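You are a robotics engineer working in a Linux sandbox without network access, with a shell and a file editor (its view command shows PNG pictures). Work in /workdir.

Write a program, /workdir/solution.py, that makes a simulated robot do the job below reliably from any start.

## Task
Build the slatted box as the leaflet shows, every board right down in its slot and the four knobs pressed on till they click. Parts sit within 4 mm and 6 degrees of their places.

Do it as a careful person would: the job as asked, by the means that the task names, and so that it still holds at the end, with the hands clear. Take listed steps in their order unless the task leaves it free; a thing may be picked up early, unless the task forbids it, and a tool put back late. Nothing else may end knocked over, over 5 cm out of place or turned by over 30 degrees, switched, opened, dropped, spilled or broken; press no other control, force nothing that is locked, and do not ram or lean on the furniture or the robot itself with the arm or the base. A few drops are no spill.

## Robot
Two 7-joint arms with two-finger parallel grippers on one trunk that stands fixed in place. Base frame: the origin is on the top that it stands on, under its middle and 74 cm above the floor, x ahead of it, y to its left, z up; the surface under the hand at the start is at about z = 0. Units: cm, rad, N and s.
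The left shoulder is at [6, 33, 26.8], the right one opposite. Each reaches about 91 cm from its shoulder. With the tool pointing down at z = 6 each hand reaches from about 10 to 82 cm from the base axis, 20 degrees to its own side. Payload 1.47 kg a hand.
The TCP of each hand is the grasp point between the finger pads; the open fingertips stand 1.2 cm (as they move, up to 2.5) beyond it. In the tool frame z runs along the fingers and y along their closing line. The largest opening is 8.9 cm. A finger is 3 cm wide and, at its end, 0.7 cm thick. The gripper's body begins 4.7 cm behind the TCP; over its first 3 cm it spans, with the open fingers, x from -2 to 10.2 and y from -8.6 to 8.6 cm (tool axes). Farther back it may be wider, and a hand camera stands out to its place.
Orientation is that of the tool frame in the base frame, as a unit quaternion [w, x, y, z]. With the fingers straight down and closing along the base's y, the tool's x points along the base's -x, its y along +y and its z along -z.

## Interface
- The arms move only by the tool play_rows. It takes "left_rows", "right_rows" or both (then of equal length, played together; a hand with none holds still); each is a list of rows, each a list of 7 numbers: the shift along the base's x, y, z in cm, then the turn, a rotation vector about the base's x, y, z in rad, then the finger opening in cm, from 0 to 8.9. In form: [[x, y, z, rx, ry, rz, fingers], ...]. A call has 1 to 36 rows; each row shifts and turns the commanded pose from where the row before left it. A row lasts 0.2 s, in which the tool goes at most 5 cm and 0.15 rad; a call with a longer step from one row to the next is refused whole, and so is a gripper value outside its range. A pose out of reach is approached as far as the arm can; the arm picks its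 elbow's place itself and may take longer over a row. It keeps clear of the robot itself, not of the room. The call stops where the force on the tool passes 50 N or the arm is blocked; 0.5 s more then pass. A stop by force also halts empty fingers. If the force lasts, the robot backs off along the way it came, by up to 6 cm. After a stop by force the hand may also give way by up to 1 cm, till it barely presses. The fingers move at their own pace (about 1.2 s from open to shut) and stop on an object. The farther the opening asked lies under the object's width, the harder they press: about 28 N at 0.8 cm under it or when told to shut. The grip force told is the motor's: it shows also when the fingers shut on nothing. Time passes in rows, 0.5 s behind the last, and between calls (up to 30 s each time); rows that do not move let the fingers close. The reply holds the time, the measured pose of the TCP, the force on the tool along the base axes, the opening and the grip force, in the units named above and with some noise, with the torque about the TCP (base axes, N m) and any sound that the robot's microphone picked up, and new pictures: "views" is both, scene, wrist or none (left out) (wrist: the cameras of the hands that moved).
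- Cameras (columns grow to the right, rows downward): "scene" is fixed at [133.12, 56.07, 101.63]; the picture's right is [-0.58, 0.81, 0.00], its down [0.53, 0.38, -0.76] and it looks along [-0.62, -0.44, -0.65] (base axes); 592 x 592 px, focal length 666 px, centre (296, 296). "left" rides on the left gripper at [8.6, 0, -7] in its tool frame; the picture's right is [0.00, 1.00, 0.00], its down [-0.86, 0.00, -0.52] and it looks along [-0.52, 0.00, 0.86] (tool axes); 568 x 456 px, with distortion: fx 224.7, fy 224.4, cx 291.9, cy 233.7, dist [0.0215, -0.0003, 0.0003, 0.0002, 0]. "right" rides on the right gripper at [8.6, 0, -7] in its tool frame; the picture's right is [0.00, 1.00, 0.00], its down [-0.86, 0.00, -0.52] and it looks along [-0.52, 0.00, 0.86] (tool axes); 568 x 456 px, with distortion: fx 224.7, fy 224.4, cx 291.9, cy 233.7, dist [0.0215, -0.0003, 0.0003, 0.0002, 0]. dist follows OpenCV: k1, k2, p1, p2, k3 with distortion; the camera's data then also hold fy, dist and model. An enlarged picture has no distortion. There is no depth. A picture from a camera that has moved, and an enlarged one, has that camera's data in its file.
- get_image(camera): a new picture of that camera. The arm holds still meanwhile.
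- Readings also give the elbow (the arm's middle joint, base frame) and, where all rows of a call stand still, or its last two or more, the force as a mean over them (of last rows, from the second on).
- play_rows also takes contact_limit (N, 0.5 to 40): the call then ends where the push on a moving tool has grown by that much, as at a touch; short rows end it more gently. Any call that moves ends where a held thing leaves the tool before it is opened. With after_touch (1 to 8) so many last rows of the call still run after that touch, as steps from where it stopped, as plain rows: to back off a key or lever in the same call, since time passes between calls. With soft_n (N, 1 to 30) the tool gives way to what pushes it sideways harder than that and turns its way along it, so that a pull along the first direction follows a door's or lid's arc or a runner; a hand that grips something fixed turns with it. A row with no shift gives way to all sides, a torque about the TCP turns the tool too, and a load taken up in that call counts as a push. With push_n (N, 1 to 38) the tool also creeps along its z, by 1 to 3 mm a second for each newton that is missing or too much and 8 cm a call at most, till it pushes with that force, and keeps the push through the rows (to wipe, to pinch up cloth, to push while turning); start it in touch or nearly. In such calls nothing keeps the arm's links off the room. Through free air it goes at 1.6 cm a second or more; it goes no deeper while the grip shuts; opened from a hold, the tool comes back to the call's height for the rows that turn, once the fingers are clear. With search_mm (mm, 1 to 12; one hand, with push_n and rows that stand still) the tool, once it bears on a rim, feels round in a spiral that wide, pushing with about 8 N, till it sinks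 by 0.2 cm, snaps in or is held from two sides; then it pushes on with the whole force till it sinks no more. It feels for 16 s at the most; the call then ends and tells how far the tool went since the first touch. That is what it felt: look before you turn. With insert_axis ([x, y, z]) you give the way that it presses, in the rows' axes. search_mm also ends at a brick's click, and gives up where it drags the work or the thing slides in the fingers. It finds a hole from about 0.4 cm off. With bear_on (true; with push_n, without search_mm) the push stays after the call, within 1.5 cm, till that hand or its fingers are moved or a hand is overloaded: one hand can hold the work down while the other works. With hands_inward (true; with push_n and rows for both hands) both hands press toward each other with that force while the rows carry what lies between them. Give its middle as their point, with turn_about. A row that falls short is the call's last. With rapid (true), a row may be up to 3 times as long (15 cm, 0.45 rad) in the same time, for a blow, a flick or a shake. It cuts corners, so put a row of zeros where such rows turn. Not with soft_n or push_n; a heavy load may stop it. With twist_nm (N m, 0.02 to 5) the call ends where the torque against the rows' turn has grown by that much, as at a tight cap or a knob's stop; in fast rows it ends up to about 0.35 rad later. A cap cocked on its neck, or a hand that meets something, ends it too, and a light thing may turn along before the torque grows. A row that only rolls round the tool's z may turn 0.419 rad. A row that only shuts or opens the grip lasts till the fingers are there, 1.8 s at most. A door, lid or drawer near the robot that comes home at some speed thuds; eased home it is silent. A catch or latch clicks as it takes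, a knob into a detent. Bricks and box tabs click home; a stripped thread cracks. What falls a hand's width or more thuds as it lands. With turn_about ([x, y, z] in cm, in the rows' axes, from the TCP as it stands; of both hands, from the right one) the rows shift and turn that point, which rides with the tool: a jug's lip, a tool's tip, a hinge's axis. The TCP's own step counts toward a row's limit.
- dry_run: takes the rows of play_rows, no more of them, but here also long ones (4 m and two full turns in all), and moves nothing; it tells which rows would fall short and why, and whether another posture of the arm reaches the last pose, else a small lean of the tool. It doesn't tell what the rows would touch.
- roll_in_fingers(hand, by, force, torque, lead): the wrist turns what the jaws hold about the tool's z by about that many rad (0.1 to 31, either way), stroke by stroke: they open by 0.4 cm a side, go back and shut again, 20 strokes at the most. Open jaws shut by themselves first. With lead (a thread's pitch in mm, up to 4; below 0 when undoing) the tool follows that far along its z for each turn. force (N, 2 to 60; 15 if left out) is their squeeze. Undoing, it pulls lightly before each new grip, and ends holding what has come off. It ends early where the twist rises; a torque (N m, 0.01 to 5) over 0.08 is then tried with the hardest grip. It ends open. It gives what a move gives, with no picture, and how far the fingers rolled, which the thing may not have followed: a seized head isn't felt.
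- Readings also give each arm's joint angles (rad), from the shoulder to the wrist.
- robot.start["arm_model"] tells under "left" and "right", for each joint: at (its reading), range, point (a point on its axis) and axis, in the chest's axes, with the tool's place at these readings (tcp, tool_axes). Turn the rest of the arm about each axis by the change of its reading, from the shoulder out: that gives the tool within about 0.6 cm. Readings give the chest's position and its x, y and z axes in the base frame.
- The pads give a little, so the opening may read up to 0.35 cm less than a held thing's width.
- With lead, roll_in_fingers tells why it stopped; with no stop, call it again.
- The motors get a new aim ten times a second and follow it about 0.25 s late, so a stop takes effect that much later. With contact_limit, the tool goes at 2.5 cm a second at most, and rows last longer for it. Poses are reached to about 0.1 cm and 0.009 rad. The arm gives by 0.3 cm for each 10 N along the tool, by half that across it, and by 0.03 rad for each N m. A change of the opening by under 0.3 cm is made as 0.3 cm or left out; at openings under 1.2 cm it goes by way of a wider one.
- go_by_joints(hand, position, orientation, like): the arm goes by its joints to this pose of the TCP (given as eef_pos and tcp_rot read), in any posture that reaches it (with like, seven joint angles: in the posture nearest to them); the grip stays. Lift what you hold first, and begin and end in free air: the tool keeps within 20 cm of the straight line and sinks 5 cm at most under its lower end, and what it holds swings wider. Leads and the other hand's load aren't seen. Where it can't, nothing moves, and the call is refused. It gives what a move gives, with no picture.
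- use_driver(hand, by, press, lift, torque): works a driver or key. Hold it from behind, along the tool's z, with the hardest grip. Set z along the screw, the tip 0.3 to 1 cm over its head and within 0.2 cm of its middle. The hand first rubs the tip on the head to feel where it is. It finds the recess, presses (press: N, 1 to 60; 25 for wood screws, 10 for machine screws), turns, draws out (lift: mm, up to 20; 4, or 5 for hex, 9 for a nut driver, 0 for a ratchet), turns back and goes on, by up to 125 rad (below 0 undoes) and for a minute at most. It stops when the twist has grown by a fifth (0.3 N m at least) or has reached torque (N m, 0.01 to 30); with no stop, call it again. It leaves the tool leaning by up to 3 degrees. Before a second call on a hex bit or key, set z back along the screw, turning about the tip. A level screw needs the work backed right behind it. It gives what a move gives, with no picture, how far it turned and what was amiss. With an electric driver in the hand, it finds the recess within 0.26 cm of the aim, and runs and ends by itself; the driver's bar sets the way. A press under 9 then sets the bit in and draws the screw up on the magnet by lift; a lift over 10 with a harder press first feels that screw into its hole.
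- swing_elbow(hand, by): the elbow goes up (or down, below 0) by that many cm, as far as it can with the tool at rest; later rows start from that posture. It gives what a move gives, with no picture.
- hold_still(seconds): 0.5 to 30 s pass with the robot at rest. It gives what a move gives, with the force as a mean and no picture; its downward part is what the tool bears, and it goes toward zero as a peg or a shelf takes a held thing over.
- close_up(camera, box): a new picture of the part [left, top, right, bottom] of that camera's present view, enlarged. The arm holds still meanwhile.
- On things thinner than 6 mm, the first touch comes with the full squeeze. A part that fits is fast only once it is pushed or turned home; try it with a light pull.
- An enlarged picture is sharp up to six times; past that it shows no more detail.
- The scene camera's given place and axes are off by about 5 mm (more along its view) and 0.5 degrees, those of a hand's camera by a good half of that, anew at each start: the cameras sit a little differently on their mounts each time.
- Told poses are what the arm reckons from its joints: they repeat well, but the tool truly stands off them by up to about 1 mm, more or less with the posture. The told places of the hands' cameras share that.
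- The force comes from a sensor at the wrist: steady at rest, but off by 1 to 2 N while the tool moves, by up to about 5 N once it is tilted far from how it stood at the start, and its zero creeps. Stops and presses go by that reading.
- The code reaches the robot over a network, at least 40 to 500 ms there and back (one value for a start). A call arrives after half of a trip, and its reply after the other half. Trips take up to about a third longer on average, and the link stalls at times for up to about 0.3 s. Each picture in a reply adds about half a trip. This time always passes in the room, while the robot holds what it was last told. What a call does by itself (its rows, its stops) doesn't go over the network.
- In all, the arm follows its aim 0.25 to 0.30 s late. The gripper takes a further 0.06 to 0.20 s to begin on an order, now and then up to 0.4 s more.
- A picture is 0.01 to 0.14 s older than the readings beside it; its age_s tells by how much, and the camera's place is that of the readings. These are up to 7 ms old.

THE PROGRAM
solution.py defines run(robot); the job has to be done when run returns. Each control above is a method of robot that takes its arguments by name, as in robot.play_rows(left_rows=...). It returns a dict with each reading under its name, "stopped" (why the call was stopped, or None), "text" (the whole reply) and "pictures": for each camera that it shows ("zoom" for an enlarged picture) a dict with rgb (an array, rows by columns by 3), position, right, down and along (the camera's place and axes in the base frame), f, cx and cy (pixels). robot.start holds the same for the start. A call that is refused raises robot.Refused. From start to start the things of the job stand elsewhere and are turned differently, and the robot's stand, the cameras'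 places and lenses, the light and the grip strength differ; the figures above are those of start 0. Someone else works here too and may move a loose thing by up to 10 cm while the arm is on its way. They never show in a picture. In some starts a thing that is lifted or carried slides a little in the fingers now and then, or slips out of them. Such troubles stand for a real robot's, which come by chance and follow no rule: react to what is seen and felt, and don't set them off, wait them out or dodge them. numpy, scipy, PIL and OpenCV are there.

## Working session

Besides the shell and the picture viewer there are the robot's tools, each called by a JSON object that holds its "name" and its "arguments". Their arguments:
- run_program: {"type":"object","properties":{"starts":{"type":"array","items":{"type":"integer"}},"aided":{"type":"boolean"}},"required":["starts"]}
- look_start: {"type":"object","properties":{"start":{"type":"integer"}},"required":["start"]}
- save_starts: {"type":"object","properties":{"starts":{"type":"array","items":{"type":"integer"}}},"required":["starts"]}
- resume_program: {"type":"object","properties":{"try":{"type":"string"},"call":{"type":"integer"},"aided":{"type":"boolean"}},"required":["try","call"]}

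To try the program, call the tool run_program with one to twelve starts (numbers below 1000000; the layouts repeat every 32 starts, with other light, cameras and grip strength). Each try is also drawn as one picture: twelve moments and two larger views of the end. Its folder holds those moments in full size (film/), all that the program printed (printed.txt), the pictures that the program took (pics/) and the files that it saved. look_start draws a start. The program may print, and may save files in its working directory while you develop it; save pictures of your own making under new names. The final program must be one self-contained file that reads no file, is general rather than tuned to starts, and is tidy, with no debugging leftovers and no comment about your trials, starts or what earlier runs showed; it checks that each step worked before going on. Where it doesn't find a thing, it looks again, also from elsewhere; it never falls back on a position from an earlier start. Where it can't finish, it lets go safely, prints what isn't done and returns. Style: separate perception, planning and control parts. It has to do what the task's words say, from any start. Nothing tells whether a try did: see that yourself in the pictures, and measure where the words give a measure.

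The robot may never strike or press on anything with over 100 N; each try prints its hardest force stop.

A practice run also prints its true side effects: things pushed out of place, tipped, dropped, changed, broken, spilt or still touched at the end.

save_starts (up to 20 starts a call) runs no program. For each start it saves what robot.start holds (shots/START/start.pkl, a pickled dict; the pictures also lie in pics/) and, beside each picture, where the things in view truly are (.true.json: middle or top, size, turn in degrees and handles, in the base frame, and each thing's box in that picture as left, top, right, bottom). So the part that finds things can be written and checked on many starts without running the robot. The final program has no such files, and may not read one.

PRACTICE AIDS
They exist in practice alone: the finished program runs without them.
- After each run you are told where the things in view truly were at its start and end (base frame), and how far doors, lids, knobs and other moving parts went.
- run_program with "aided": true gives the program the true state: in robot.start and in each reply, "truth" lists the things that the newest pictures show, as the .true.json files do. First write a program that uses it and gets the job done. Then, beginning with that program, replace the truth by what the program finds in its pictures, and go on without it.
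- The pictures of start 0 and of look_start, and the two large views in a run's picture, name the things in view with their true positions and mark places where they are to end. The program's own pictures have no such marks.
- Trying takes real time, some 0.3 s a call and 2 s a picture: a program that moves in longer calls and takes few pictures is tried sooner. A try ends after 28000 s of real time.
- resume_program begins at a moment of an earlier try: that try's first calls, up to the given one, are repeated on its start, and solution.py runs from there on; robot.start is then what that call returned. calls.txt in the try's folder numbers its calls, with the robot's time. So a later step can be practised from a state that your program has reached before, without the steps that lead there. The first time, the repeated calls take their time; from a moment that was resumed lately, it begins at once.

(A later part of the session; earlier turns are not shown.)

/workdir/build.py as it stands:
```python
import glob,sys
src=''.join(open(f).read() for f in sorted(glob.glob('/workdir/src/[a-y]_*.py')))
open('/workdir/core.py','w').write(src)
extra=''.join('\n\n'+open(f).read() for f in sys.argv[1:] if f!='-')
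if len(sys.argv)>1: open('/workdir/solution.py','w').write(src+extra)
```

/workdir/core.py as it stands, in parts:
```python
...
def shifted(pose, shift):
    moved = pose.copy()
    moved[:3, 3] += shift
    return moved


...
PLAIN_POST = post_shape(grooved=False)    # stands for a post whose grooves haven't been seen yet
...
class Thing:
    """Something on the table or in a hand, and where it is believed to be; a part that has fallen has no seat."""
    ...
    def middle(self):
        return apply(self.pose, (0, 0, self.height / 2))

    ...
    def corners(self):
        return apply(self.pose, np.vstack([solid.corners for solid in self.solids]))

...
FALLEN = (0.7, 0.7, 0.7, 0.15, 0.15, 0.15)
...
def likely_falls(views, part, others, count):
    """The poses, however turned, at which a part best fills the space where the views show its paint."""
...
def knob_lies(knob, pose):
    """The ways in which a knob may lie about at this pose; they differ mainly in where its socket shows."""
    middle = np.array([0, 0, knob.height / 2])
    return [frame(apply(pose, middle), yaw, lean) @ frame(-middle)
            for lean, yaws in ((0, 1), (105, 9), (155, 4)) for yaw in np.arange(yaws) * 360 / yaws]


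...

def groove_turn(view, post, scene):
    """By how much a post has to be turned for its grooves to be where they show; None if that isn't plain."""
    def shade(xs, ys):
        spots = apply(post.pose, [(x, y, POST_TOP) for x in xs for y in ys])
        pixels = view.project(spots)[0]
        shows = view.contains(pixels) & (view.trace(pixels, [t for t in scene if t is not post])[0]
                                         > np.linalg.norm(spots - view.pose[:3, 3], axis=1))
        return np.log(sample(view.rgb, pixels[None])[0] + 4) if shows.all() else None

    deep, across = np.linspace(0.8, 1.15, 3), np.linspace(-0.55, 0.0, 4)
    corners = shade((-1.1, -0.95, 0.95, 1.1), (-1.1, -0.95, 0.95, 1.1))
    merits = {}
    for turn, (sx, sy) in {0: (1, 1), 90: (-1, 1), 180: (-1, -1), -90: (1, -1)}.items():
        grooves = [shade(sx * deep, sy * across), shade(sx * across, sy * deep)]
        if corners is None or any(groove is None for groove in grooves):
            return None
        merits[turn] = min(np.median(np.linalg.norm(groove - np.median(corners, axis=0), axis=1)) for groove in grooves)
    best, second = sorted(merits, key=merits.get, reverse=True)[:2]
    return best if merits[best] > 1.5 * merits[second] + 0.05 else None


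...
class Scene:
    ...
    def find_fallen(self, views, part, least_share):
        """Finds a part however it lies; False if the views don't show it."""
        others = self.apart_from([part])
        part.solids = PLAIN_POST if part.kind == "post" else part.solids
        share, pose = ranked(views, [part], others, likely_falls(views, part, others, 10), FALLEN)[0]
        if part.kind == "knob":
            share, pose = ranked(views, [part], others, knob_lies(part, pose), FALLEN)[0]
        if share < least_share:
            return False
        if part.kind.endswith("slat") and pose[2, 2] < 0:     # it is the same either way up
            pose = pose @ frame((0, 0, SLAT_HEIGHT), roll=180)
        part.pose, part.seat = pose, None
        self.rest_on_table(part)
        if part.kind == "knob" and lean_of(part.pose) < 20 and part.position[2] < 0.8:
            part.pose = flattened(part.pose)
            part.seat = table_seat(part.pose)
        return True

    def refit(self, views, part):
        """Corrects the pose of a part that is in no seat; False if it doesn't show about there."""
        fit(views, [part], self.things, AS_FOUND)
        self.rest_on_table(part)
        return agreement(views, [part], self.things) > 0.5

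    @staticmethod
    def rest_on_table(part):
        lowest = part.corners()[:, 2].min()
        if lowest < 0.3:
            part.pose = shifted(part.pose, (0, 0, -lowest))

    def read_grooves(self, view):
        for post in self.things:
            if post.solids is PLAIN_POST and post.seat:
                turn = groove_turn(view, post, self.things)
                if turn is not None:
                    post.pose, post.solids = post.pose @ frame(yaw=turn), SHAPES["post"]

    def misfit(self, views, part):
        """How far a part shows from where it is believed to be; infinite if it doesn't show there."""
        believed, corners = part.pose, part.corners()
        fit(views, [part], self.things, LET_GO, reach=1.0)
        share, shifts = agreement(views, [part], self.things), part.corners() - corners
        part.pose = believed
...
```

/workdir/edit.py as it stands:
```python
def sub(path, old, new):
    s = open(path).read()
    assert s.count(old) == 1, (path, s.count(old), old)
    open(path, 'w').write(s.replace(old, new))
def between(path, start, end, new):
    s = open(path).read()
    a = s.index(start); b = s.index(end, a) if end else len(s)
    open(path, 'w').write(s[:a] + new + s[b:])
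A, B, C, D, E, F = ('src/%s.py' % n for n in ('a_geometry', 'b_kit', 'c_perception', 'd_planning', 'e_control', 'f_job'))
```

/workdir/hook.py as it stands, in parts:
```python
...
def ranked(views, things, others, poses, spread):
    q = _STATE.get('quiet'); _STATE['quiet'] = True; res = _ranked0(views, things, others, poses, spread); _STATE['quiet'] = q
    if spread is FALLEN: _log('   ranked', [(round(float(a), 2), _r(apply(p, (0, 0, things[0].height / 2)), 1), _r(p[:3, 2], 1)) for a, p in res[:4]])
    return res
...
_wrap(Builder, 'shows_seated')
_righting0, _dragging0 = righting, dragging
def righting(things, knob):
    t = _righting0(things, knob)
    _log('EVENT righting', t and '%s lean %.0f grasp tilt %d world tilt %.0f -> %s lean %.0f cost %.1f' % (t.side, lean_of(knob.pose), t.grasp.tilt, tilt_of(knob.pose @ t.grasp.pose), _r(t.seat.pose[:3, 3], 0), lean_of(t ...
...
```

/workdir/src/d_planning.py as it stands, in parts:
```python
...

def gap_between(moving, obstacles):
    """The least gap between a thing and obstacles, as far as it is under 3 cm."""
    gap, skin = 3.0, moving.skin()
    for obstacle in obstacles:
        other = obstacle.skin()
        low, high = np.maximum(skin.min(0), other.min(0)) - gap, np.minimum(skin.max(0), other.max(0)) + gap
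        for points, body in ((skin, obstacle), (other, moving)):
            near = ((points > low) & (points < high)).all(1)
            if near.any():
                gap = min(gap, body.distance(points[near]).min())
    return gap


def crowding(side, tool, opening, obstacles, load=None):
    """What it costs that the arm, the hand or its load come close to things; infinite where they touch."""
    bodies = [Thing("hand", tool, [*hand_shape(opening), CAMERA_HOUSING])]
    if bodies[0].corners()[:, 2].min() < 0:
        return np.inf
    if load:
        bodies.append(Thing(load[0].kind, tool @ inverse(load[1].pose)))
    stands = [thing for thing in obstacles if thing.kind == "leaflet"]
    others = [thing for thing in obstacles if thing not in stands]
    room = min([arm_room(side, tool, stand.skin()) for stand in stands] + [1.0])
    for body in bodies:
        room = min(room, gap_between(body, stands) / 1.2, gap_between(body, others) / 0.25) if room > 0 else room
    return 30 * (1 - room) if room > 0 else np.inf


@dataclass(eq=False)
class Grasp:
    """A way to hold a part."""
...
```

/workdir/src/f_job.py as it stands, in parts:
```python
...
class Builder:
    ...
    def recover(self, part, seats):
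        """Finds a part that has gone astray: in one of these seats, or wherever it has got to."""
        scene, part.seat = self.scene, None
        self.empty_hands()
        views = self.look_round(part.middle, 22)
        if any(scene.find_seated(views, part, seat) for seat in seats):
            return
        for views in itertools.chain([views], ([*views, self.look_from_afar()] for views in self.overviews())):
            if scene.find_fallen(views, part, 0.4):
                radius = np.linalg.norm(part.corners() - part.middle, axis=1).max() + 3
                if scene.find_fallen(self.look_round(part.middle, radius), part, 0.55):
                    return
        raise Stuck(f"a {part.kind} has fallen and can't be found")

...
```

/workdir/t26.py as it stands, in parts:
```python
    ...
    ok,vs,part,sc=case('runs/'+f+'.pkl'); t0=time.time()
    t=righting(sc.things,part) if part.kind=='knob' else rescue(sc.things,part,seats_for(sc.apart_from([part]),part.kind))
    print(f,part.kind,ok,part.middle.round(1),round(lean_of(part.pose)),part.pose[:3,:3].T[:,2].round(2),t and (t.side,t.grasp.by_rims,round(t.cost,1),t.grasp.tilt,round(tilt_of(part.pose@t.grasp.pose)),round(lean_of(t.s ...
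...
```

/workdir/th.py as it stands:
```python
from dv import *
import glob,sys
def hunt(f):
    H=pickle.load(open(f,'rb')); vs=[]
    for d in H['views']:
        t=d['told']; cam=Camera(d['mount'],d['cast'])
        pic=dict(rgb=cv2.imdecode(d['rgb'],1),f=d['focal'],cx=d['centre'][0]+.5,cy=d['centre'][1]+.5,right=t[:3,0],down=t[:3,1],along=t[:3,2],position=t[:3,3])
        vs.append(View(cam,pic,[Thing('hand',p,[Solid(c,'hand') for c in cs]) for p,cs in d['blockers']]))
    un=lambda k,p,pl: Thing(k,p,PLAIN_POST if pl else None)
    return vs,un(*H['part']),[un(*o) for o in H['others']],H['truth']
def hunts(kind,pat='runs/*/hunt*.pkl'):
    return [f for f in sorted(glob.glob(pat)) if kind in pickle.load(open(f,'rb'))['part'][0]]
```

```bash
cd /workdir && sed -i 's/_righting0, _dragging0 = righting, dragging/_righting0, _dragging0 = laying_down, dragging/; s/^def righting(things, knob)/def laying_down(things, knob)/' hook.py && sed -i "s/t=righting(sc.things,part) if part.kind=='knob' else rescue(sc.things,part,seats_for(sc.apart_from(\[part\]),part.kind))/t=part.kind!='knob' and rescue(sc.things,part,seats_for(sc.apart_from([part]),part.kind)) or laying_down(sc.things,part)/" t26.py && python build.py && (python t26.py 021_start11/hunt286 021_start5/hunt199 021_start14/hunt617 021_start20/hunt404 021_start23/hunt386 021_start20/hunt156 021_start8/hunt185 2>&1 | sed 's/np.float64//g') ; cat > t33.py <<'EOF'
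from th import *
import sys
N={'post':'corner post','green slat':'side slat','cream slat':'side slat','end board':'end board','divider':'divider board','knob':'post knob'}
fs=[f for f in sorted(glob.glob('runs/021*/hunt*.pkl'))]
for f in fs[int(sys.argv[1])::2]:
    vs,part,others,truth=hunt(f)
    if part.kind=='knob': continue
    if part.kind=='post': part.solids=PLAIN_POST
    res=ranked(vs,[part],others,likely_falls(vs,part,others,10),FALLEN)
    T=[np.array(q['centre']) for q in truth if q['name']==N[part.kind]]
    T=[c for c in T if all(np.linalg.norm(c-o.middle)>1 for o in others if N.get(o.kind)==N[part.kind])]
    out=[]
    for sh,p in res:
        t=Thing(part.kind,p); rest=min(t.corners()[:,2].min(),gap_between(t,others))
        out.append((round(float(sh),2),round(float(rest),1),round(float(min([np.linalg.norm(t.middle-c) for c in T]+[99])),1)))
    if out[0][2]>0.5 or abs(out[0][1])>0.4: print(f[9:-4],part.kind,out[:5],flush=True)
    else: print('ok %.2f'%out[0][0],flush=True)
EOF
(python t33.py 0 > o1.txt 2>&1 &  python t33.py 1 > o2.txt 2>&1; wait); cat o1.txt o2.txt | grep -v "^ok" | sort | sed 's/, /,/g' | cut -c1-130; cat o1.txt o2.txt | grep "^ok" | sort | cut -c4- | tr '\n' ' '
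```

```text
021_start11/hunt286 green slat True [ 58.5 -36.    2.6] 90 [ 0.07 -1.    0.01] ('right', True, (0.6), 0, 176, 90, array([34.8, 22. ,  0.4])) 2s
021_start5/hunt199 green slat True [61.  -8.3  1.6] 83 [0.11 0.99 0.13] ('right', True, (3.3), 20, -166, 90, array([62. , 16.8,  0.4])) 4s
021_start14/hunt617 end board True [61.8 26.9  2.7] 90 [-0.44 -0.9  -0.01] ('left', True, (1.5), 0, -26, 90, array([36. ,  1.4,  0.4])) 2s
021_start20/hunt404 end board True [52.8 14.4  1.7] 72 [0.   0.95 0.3 ] None 0s
021_start23/hunt386 post True [65.1 15.9  2.7] 105 [-0.95  0.17 -0.26] ('left', True, (8.2), 30, 15, 90, array([39. , 21.1,  1.3])) 1s
021_start20/hunt156 green slat True [63.8  8.2  0.4] 89 [ 0.   -1.    0.02] None 0s
021_start8/hunt185 green slat True [ 61.7 -41.3   2.8] 90 [ 0. -1.  0.] ('right', True, (35.5), 30, 30, 90, array([36. , 21.7,  0.4])) 1s
start11/hunt266 green slat [(0.63,-1.2,69.5),(0.56,-1.1,64.6),(0.53,-0.7,68.4),(0.0,3.0,51.8),(0.0,3.0,47.2)]
start11/hunt273 green slat [(0.31,0.6,51.8),(0.26,-0.3,44.8),(0.25,-1.2,48.4),(0.23,-0.3,41.8),(0.2,3.0,44.1)]
start14/hunt663 end board [(0.68,-1.0,99.0),(0.64,-1.2,99.0),(0.63,-0.6,99.0),(0.63,-0.8,99.0),(0.7,-0.6,99.0)]
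start14/hunt670 end board [(0.81,-0.5,98.8),(0.93,1.6,98.1),(0.85,2.5,99.0),(0.87,1.8,99.0),(0.76,2.4,99.0)]
start14/hunt681 end board [(0.78,-1.2,95.9),(0.63,-1.2,96.5),(0.65,-1.2,96.0),(0.0,-1.2,94.9),(0.0,-1.2,94.9)]
start14/hunt688 end board [(0.7,-1.4,95.0),(0.88,-1.2,98.0),(0.6,-1.1,96.4),(0.75,-1.2,99.0),(0.54,-1.2,95.6)]
start17/hunt350 post [(0.67,-0.4,99.0),(0.2,-0.7,99.0),(0.19,-0.9,99.0),(0.15,-0.3,99.0),(0.14,0.3,99.0)]
start17/hunt361 post [(0.3,-0.3,99.0),(0.26,-0.4,99.0),(0.26,1.2,99.0),(0.14,-0.3,99.0),(0.17,-0.4,99.0)]
start17/hunt366 post [(0.16,-1.2,99.0),(0.0,-1.2,99.0),(0.0,-1.2,99.0),(0.08,-1.2,99.0),(0.14,-1.2,99.0)]
start17/hunt372 post [(0.29,-1.2,99.0),(0.29,-1.0,99.0),(0.42,-1.2,99.0),(0.15,-1.2,99.0),(0.0,-1.0,99.0)]
start17/hunt377 post [(0.88,-1.2,99.0),(0.77,-1.2,99.0),(0.53,-1.7,99.0),(0.0,-1.2,99.0),(0.44,-1.2,99.0)]
start17/hunt384 post [(0.15,-0.6,99.0),(0.08,-0.5,99.0),(0.14,-0.1,99.0),(0.14,0.3,99.0),(0.36,-0.6,99.0)]
start17/hunt389 post [(0.78,-0.7,99.0),(0.0,-1.2,99.0),(0.27,-1.2,99.0),(0.0,-1.2,99.0),(0.0,-1.2,99.0)]
start17/hunt397 post [(0.82,0.8,99.0),(0.69,-1.1,99.0),(0.0,-0.8,99.0),(0.0,3.0,99.0),(0.0,0.1,99.0)]
start17/hunt407 post [(0.78,-1.2,99.0),(0.67,-1.2,99.0),(0.0,3.0,99.0),(0.0,1.5,92.3),(0.0,3.0,97.4)]
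start17/hunt415 post [(0.29,-1.2,99.0),(0.09,3.0,99.0),(0.07,3.0,99.0),(0.05,3.0,99.0),(0.0,3.0,99.0)]
start17/hunt420 post [(0.84,-1.2,99.0),(0.0,-1.2,99.0),(0.0,-1.2,99.0),(0.0,-1.2,99.0),(0.14,-1.2,99.0)]
start17/hunt427 post [(0.94,-1.1,99.0),(0.95,-1.1,99.0),(0.95,-1.0,99.0),(0.93,-1.1,99.0),(0.96,-0.8,99.0)]
start17/hunt468 divider [(0.0,-0.7,86.9),(0.0,-0.3,89.2),(0.0,3.0,94.5),(0.0,2.7,95.4),(0.0,0.3,99.0)]
start17/hunt473 divider [(0.0,0.5,94.6),(0.0,3.0,99.0),(0.0,-0.8,99.0),(0.0,3.0,99.0),(0.0,3.0,99.0)]
start17/hunt479 divider [(0.0,3.0,95.0),(0.0,3.0,85.5),(0.0,1.6,83.8),(0.0,3.0,99.0),(0.0,3.0,85.4)]
start17/hunt484 divider [(0.0,3.0,99.0),(0.0,1.6,99.0),(0.0,1.7,99.0),(0.0,0.5,99.0),(0.0,-1.1,99.0)]
start17/hunt489 divider [(0.0,0.1,99.0),(0.0,-0.6,99.0),(0.0,3.0,92.3),(0.0,3.0,99.0),(0.0,3.0,88.8)]
start2/hunt362 post [(0.44,-0.3,89.7),(0.34,0.2,90.5),(0.29,3.0,92.9),(0.2,3.0,94.9),(0.23,0.9,90.4)]
start2/hunt372 post [(0.4,-0.4,96.4),(0.14,2.2,99.0),(0.22,-0.5,91.4),(0.12,-0.3,99.0),(0.08,-0.4,98.5)]
start2/hunt379 post [(0.22,1.9,84.3),(0.2,3.0,84.7),(0.2,2.2,85.0),(0.08,2.5,87.3),(0.08,2.8,85.3)]
start2/hunt385 post [(0.21,3.0,89.3),(0.11,2.7,84.3),(0.05,1.2,84.7),(0.14,3.0,84.4),(0.08,1.6,85.5)]
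start2/hunt390 post [(0.35,3.0,93.2),(0.21,3.0,97.5),(0.21,3.0,89.1),(0.21,3.0,92.6),(0.15,3.0,87.6)]
start2/hunt395 post [(0.21,3.0,99.0),(0.21,3.0,99.0),(0.0,3.0,99.0),(0.15,3.0,99.0),(0.0,3.0,99.0)]
start2/hunt417 divider [(0.45,1.1,0.9),(0.42,0.5,1.7),(0.42,0.6,1.0),(0.37,0.0,2.3),(0.22,1.9,0.7)]
start2/hunt424 divider [(0.4,-1.2,6.7),(0.25,-1.2,4.7),(0.14,-0.1,2.2),(0.2,-1.2,3.7),(0.11,0.3,1.5)]
start2/hunt429 divider [(0.46,-0.3,4.3),(0.44,-0.3,2.4),(0.35,0.0,5.2),(0.28,-0.1,2.5),(0.27,-0.3,2.9)]
start2/hunt437 divider [(0.29,-1.0,4.6),(0.16,-0.9,3.2),(0.22,-0.3,2.2),(0.17,-0.3,1.8),(0.12,-1.2,5.3)]
start2/hunt442 divider [(0.34,-0.3,3.0),(0.35,0.9,1.9),(0.31,-1.2,3.5),(0.27,0.8,1.8),(0.26,-0.1,2.0)]
start2/hunt458 divider [(0.26,-0.3,3.4),(0.28,-1.2,5.3),(0.21,2.8,2.2),(0.17,-0.3,2.7),(0.15,0.9,1.6)]
start2/hunt474 divider [(0.39,-1.2,6.6),(0.29,-0.3,3.6),(0.25,-1.2,4.1),(0.24,-1.2,4.7),(0.2,2.0,1.8)]
start20/hunt148 green slat [(0.93,-0.4,2.0),(0.88,-0.3,1.7),(0.76,-0.6,4.0),(0.74,-1.1,8.1),(0.63,0.2,7.7)]
start20/hunt397 end board [(1.0,-0.3,7.4),(0.54,-0.3,10.8),(0.54,-0.3,9.3),(0.53,-0.3,5.5),(0.52,-0.3,3.0)]
start20/hunt539 end board [(0.9,-1.2,83.0),(0.93,-1.2,82.3),(0.94,-1.2,82.3),(0.92,-1.2,82.3),(0.74,-1.2,83.7)]
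start20/hunt546 end board [(0.96,-1.2,82.8),(0.86,-1.2,82.8),(0.69,-1.2,82.7),(0.37,-1.2,83.5),(0.35,-1.2,82.6)]
start20/hunt573 post [(0.71,-0.8,22.2),(0.65,-0.7,25.4),(0.6,-0.6,24.6),(0.52,-0.2,26.5),(0.15,-0.9,22.6)]
start20/hunt582 post [(0.4,-0.4,5.3),(0.39,-1.0,4.3),(0.33,0.2,6.4),(0.27,-0.4,5.1),(0.21,-0.6,4.4)]
start20/hunt654 divider [(0.0,-0.8,8.5),(0.0,3.0,63.3),(0.0,-0.3,8.7),(0.0,2.3,50.4),(0.0,1.7,38.4)]
start23/hunt146 green slat [(0.8,-0.7,69.5),(0.81,-0.8,70.2),(0.89,-1.2,69.6),(0.51,-1.2,68.8),(0.47,-1.2,67.1)]
start23/hunt155 green slat [(0.56,-0.3,47.2),(0.37,-1.2,41.1),(0.27,-0.3,40.6),(0.22,1.2,46.3),(0.22,-0.3,44.2)]
start23/hunt170 green slat [(0.93,-0.7,15.5),(0.75,-0.4,16.2),(0.66,-0.6,16.1),(0.73,3.0,27.2),(0.68,0.7,16.7)]
start23/hunt301 end board [(0.64,-1.2,30.9),(0.63,-1.2,31.0),(0.7,-1.1,55.9),(0.42,-1.1,56.0),(0.46,-1.3,54.8)]
start23/hunt308 end board [(0.81,-1.1,52.4),(0.33,-1.2,49.6),(0.48,-2.4,50.3),(0.4,-1.2,51.2),(0.43,-1.1,49.3)]
start23/hunt318 end board [(0.75,-0.8,26.7),(0.84,-1.0,26.8),(0.77,-1.1,26.8),(0.62,-1.2,28.7),(0.44,-1.2,28.7)]
start23/hunt325 end board [(0.48,-1.2,46.3),(0.27,-1.2,48.1),(0.55,-0.9,48.2),(0.11,-1.2,46.9),(0.29,-1.1,49.1)]
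start23/hunt397 post [(0.57,-1.2,93.0),(0.51,-1.2,91.5),(0.0,3.0,99.0),(0.0,3.0,99.0),(0.0,3.0,99.0)]
start23/hunt404 post [(0.34,1.0,86.3),(0.26,2.0,87.6),(0.16,-0.8,84.5),(0.15,0.2,84.9),(0.25,2.8,88.4)]
start23/hunt409 post [(0.58,-0.6,93.1),(0.27,-1.2,90.4),(0.0,-1.2,90.8),(0.32,-1.2,89.9),(0.13,-1.2,90.7)]
start23/hunt416 post [(0.04,-1.2,90.7),(0.0,3.0,94.8),(0.0,3.0,95.3),(0.0,3.0,99.0),(0.0,3.0,99.0)]
start23/hunt422 post [(0.63,-1.2,91.5),(0.71,-1.2,91.5),(0.68,-1.2,91.4),(0.54,-1.2,91.2),(0.5,-1.2,91.0)]
start23/hunt429 post [(0.25,3.0,90.4),(0.2,3.0,97.7),(0.44,1.5,88.0),(0.38,3.0,92.5),(0.22,3.0,87.3)]
start23/hunt434 post [(0.89,-0.9,92.8),(0.68,-1.2,91.4),(0.68,-1.2,91.9),(0.0,2.3,99.0),(0.0,-1.2,99.0)]
start23/hunt441 post [(0.25,-0.7,82.6),(0.21,-0.3,83.5),(0.21,-0.6,83.2),(0.13,0.8,85.1),(0.1,1.5,81.1)]
start23/hunt446 post [(1.0,-0.8,90.6),(1.0,-0.9,90.7),(0.94,-1.0,90.4),(0.78,-1.1,90.0),(0.85,-0.9,89.1)]
start23/hunt454 post [(0.15,2.6,86.7),(0.07,2.0,85.6),(0.13,-0.4,81.8),(0.1,-0.4,83.9),(0.11,0.3,84.2)]
start23/hunt475 divider [(0.4,-0.9,7.7),(0.35,-0.9,5.4),(0.33,-0.9,5.9),(0.33,-0.9,5.8),(0.32,-0.9,5.5)]
start5/hunt228 green slat [(0.93,-0.3,99.0),(0.83,0.5,99.0),(0.83,-0.0,99.0),(0.77,-0.9,99.0),(0.68,-0.3,99.0)]
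start5/hunt237 green slat [(0.45,-1.1,99.0),(0.38,-1.2,99.0),(0.25,-0.3,99.0),(0.33,-1.3,99.0),(0.06,-1.2,99.0)]
start5/hunt242 green slat [(0.58,-1.2,99.0),(0.52,1.1,99.0),(0.48,-0.3,99.0),(0.48,3.0,99.0),(0.43,1.6,99.0)]
start5/hunt250 green slat [(0.75,-1.1,99.0),(0.55,-1.2,99.0),(0.53,-1.0,99.0),(0.49,-1.1,99.0),(0.42,-1.1,99.0)]
start5/hunt260 green slat [(0.95,-0.9,99.0),(0.81,3.0,99.0),(0.7,-0.3,99.0),(0.61,-0.3,99.0),(0.66,-1.1,99.0)]
start5/hunt269 green slat [(0.6,-1.1,99.0),(0.52,-0.8,99.0),(0.51,-1.0,99.0),(0.47,-1.0,99.0),(0.45,-0.5,99.0)]
start5/hunt328 end board [(0.68,-0.5,3.2),(0.67,-0.1,2.7),(0.63,-0.2,3.4),(0.69,0.1,2.8),(0.6,-0.9,2.0)]
start5/hunt441 divider [(0.49,-0.9,1.7),(0.37,-0.3,7.5),(0.31,1.3,7.6),(0.3,-0.7,4.5),(0.3,-0.9,5.0)]
start8/hunt172 green slat [(0.0,3.0,79.0),(0.0,3.0,81.4),(0.0,3.0,79.4),(0.0,3.0,82.1),(0.0,3.0,81.7)]
start8/hunt270 end board [(0.93,0.7,1.1),(0.93,0.6,1.2),(0.93,0.7,1.2),(0.91,-0.0,1.0),(0.86,-0.0,1.3)]
0.86 0.87 0.88 0.89 0.89 0.90 0.90 0.90 0.91 0.91 0.91 0.91 0.91 0.91 0.92 0.92 0.92 0.93 0.93 0.93 0.93 0.93 0.94 0.94 0.94 0.94 0.94 0.94 0.95 0.95 0.95 0.95 0.95 0.95 0.95 0.95 0.96 0.96 0.97 0.97 0.97 0.97 0.97 0.97 0.97 0.97 0.97 0.98 0.98 0.98 0.98 0.98 0.98 0.98 0.98 0.98 0.98 0.98 0.98 0.98 0.98 0.98 0.98 0.98 0.98 0.98 0.99 0.99 0.99 0.99 0.99 0.99 0.99 0.99 0.99 0.99 0.99 0.99 0.99 0.99 0.99 0.99 0.99 0.99 0.99 0.99 0.99 0.99 1.00 1.00 1.00 1.00 1.00 1.00 1.00 1.00 1.00 1.00 1.00 1.00 1.00 1.00 
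```

```bash
cd /workdir && cat > e2.py <<'EOF'
from edit import *
s=open(D).read()
a=s.index('def gap_between('); b=s.index('def crowding(')
fn=s[a:b]; open(D,'w').write(s[:a]+s[b:])
sub(B,'''@dataclass(eq=False)
class Seat:''',fn+'''@dataclass(eq=False)
class Seat:''')
sub(C,'''        share, pose = ranked(views, [part], others, likely_falls(views, part, others, 10), FALLEN)[0]
        if part.kind == "knob":
            share, pose = ranked(views, [part], others, knob_lies(part, pose), FALLEN)[0]
        if share < least_share:
''','''        share, pose = best_lie(views, part, others, likely_falls(views, part, others, 10))
        if part.kind == "knob":
            share, pose = best_lie(views, part, others, knob_lies(part, pose))
        if share < least_share:
''')
sub(C,'''def groove_turn(''','''def best_lie(views, part, others, poses):
    """Fits a fallen part from each of these poses: (agreement, pose) of the best that neither floats nor is sunk."""
    for share, pose in ranked(views, [part], others, poses, FALLEN):
        lying = Thing(part.kind, pose)
        if -0.62 < min(lying.corners()[:, 2].min(), gap_between(lying, others)) < 1.2:
            return share, pose
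    return 0.0, poses[0]


def groove_turn(''')
sub(F,'''part, 0.55):''','''part, 0.65):''')
EOF
python e2.py && python build.py && cat > t34.py <<'EOF'
from t26 import *
N={'post':'corner post','green slat':'side slat','cream slat':'side slat','end board':'end board','divider':'divider board','knob':'post knob'}
fs=sorted(glob.glob('runs/02[01]*/hunt*.pkl'))
for f in fs[int(sys.argv[1])::2]:
    vs,part,others,truth=hunt(f)
    T=[np.array(q['centre']) for q in truth if q['name']==N[part.kind]]
    T=[c for c in T if all(np.linalg.norm(c-o.middle)>1 for o in others if N.get(o.kind)==N[part.kind])]
    if part.kind!='knob' and 'runs/020' not in f: continue
    if part.kind=='post': part.solids=PLAIN_POST
    sh,p=best_lie(vs,part,others,likely_falls(vs,part,others,10))
    if part.kind=='knob': sh,p=best_lie(vs,part,others,knob_lies(part,p))
    e=min([np.linalg.norm(Thing(part.kind,p).middle-c) for c in T]+[99])
    print('ok %.2f'%sh if e<.5 else '%s %s %.2f err %.1f'%(f[5:-4],part.kind,sh,e),flush=True)
EOF
(python t34.py 0 > o1.txt 2>&1 &  python t34.py 1 > o2.txt 2>&1; wait); cat o1.txt o2.txt | grep -v "^ok" | sort | cut -c1-130; cat o1.txt o2.txt | grep "^ok" | sort | cut -c4- | tr '\n' ' '
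```

```text
020_start68/hunt648 knob 0.00 err 31.2
020_start68/hunt653 knob 0.00 err 54.6
020_start68/hunt658 knob 0.00 err 40.8
020_start68/hunt663 knob 0.00 err 69.4
020_start68/hunt668 knob 0.12 err 88.9
021_start11/hunt056 knob 0.00 err 23.7
021_start11/hunt228 knob 0.22 err 67.7
021_start11/hunt480 knob 0.13 err 52.4
021_start2/hunt249 knob 0.00 err 57.1
021_start23/hunt047 knob 0.85 err 1.4
021_start8/hunt056 knob 0.00 err 0.8
021_start8/hunt093 knob 0.00 err 26.5
0.90 0.91 0.93 0.94 0.94 0.94 0.95 0.95 0.95 0.95 0.95 0.96 0.96 0.96 0.96 0.97 0.97 0.97 0.97 0.97 0.98 0.98 0.98 0.98 0.98 0.98 0.98 0.98 0.98 0.98 0.98 0.98 0.98 0.99 0.99 0.99 0.99 0.99 0.99 0.99 0.99 0.99 0.99 0.99 0.99 1.00 1.00 1.00 1.00 1.00 1.00 1.00 1.00 1.00 1.00 1.00 1.00 1.00 1.00 1.00 1.00 1.00 1.00 1.00 1.00 1.00 1.00 1.00 1.00 1.00 1.00 1.00 1.00 1.00 1.00 1.00 1.00 1.00 1.00 1.00 1.00 1.00 1.00 1.00 1.00 1.00 1.00 1.00 1.00 1.00 1.00 1.00 1.00 1.00 1.00 1.00 1.00 1.00 1.00 1.00 1.00 1.00 1.00 1.00 1.00 1.00 1.00 1.00 
```

```bash
cd /workdir && python - <<'EOF'
from t26 import *
vs,part,others,truth=hunt('runs/021_start8/hunt056.pkl')
for sh,p in ranked(vs,[part],others,likely_falls(vs,part,others,10),FALLEN)[:4]:
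    t=Thing('knob',p); print(round(sh,2),t.middle.round(1),round(t.corners()[:,2].min(),2),round(gap_between(t,others),2))
print([q['centre'] for q in truth if q['name']=='post knob'])
EOF
python t26.py 021_start11/hunt063 021_start17/hunt10* 2>&1 | tail -3; ls runs/021_start17/hunt* | head -8
cat > q1.py <<'EOF'
KINDS = lambda rng: [['post', 'divider', 'end board', 'green slat', 'cream slat', 'knob'][rng.integers(6)]]
_run0 = _full
EOF
```

```text
0.87 [ 45.9 -29.    0.4] -1.11 0.54
1.0 [ 46.4 -28.2   0.9] -0.82 -0.1
1.0 [ 46.1 -28.7   0.8] -0.56 0.49
0.9 [ 46.5 -28.3   1.2] -0.62 -0.24
[[45.5, -47.7, 1.2], [44.9, -39.6, 1.2], [23.3, -31.7, 1.2], [46.6, -28.3, 1.2], [45.5, -47.7, 1.2], [44.9, -39.6, 1.2], [23.3, -31.7, 1.2], [46.6, -28.3, 1.2]]
    H=pickle.load(open(f,'rb')); vs=[]
                  ~~~~^^^^^^^^
FileNotFoundError: [Errno 2] No such file or directory: 'runs/021_start11/hunt063.pkl'
runs/021_start17/hunt048.pkl
runs/021_start17/hunt055.pkl
runs/021_start17/hunt075.pkl
runs/021_start17/hunt082.pkl
runs/021_start17/hunt107.pkl
runs/021_start17/hunt118.pkl
runs/021_start17/hunt139.pkl
runs/021_start17/hunt146.pkl
```

```bash
cd /workdir && cat > e3.py <<'EOF'
from edit import *
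between(C,'def best_lie(','def groove_turn(','''def rest_on_table(part):
    lowest = part.corners()[:, 2].min()
    if lowest < 0.3:
        part.pose = shifted(part.pose, (0, 0, -lowest))


def best_lie(views, part, others, poses):
    """Fits a fallen part from each of these poses: (agreement, pose) of the best that neither floats nor is sunk."""
    for share, pose in ranked(views, [part], others, poses, FALLEN):
        lying = Thing(part.kind, pose)
        rest_on_table(lying)
        if -0.62 < min(lying.corners()[:, 2].min(), gap_between(lying, others)) < 1.2:
            return share, lying.pose
    return 0.0, poses[0]


''')
sub(C,'''        part.pose, part.seat = pose, None
        self.rest_on_table(part)
''','''        part.pose, part.seat = pose, None
''')
sub(C,'''        self.rest_on_table(part)
''','''        rest_on_table(part)
''')
between(C,'''    @staticmethod
    def rest_on_table''','''    def read_grooves''','')
EOF
python e3.py && python build.py && python t26.py 021_start8/hunt056 021_start17/hunt082 021_start17/hunt146 021_start11/hunt286 | sed 's/np.float64//g'; sed -i 's/_wrap(Builder, .shows_seated.)/_wrap(Builder, "shows_seated")\n_uf0 = Arm.unflip\ndef _uf(self):\n    if abs(self.joints[4]) > 2.0: _log("EVENT unflip", self.joints); _uf0(self); _log("EVENT unflipped", self.joints)\nArm.unflip = _uf/' hook.py; python build.py hook.py drop.py q1.py && python -c "import solution" && rm -f log.txt; rm -rf src_v20; cp -r src src_v20
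```

```text
021_start8/hunt056 knob True [ 45.8 -29.    1.5] 104 [-0.97  0.02 -0.24] ('right', False, (49.0), (-38.0), 0, 66, array([ 36.6, -23.1,   2. ])) 1s
021_start17/hunt082 knob True [ 71.1 -19.8   1.4] 112 [-0.92 -0.1  -0.37] ('right', False, (14.7), (-38.0), 38, 36, array([ 36.4, -23.5,   1.1])) 1s
021_start17/hunt146 green slat True [ 59.3 -27.8   2.3] 86 [-0.19  0.98  0.06] ('left', True, (18.0), 30, -139, 0, array([ 59.6, -36.9,   0.5])) 3s
021_start11/hunt286 green slat True [ 58.5 -36.    2.6] 90 [ 0.07 -1.    0.01] ('right', True, (0.6), 0, 176, 90, array([34.8, 22. ,  0.4])) 2s
```

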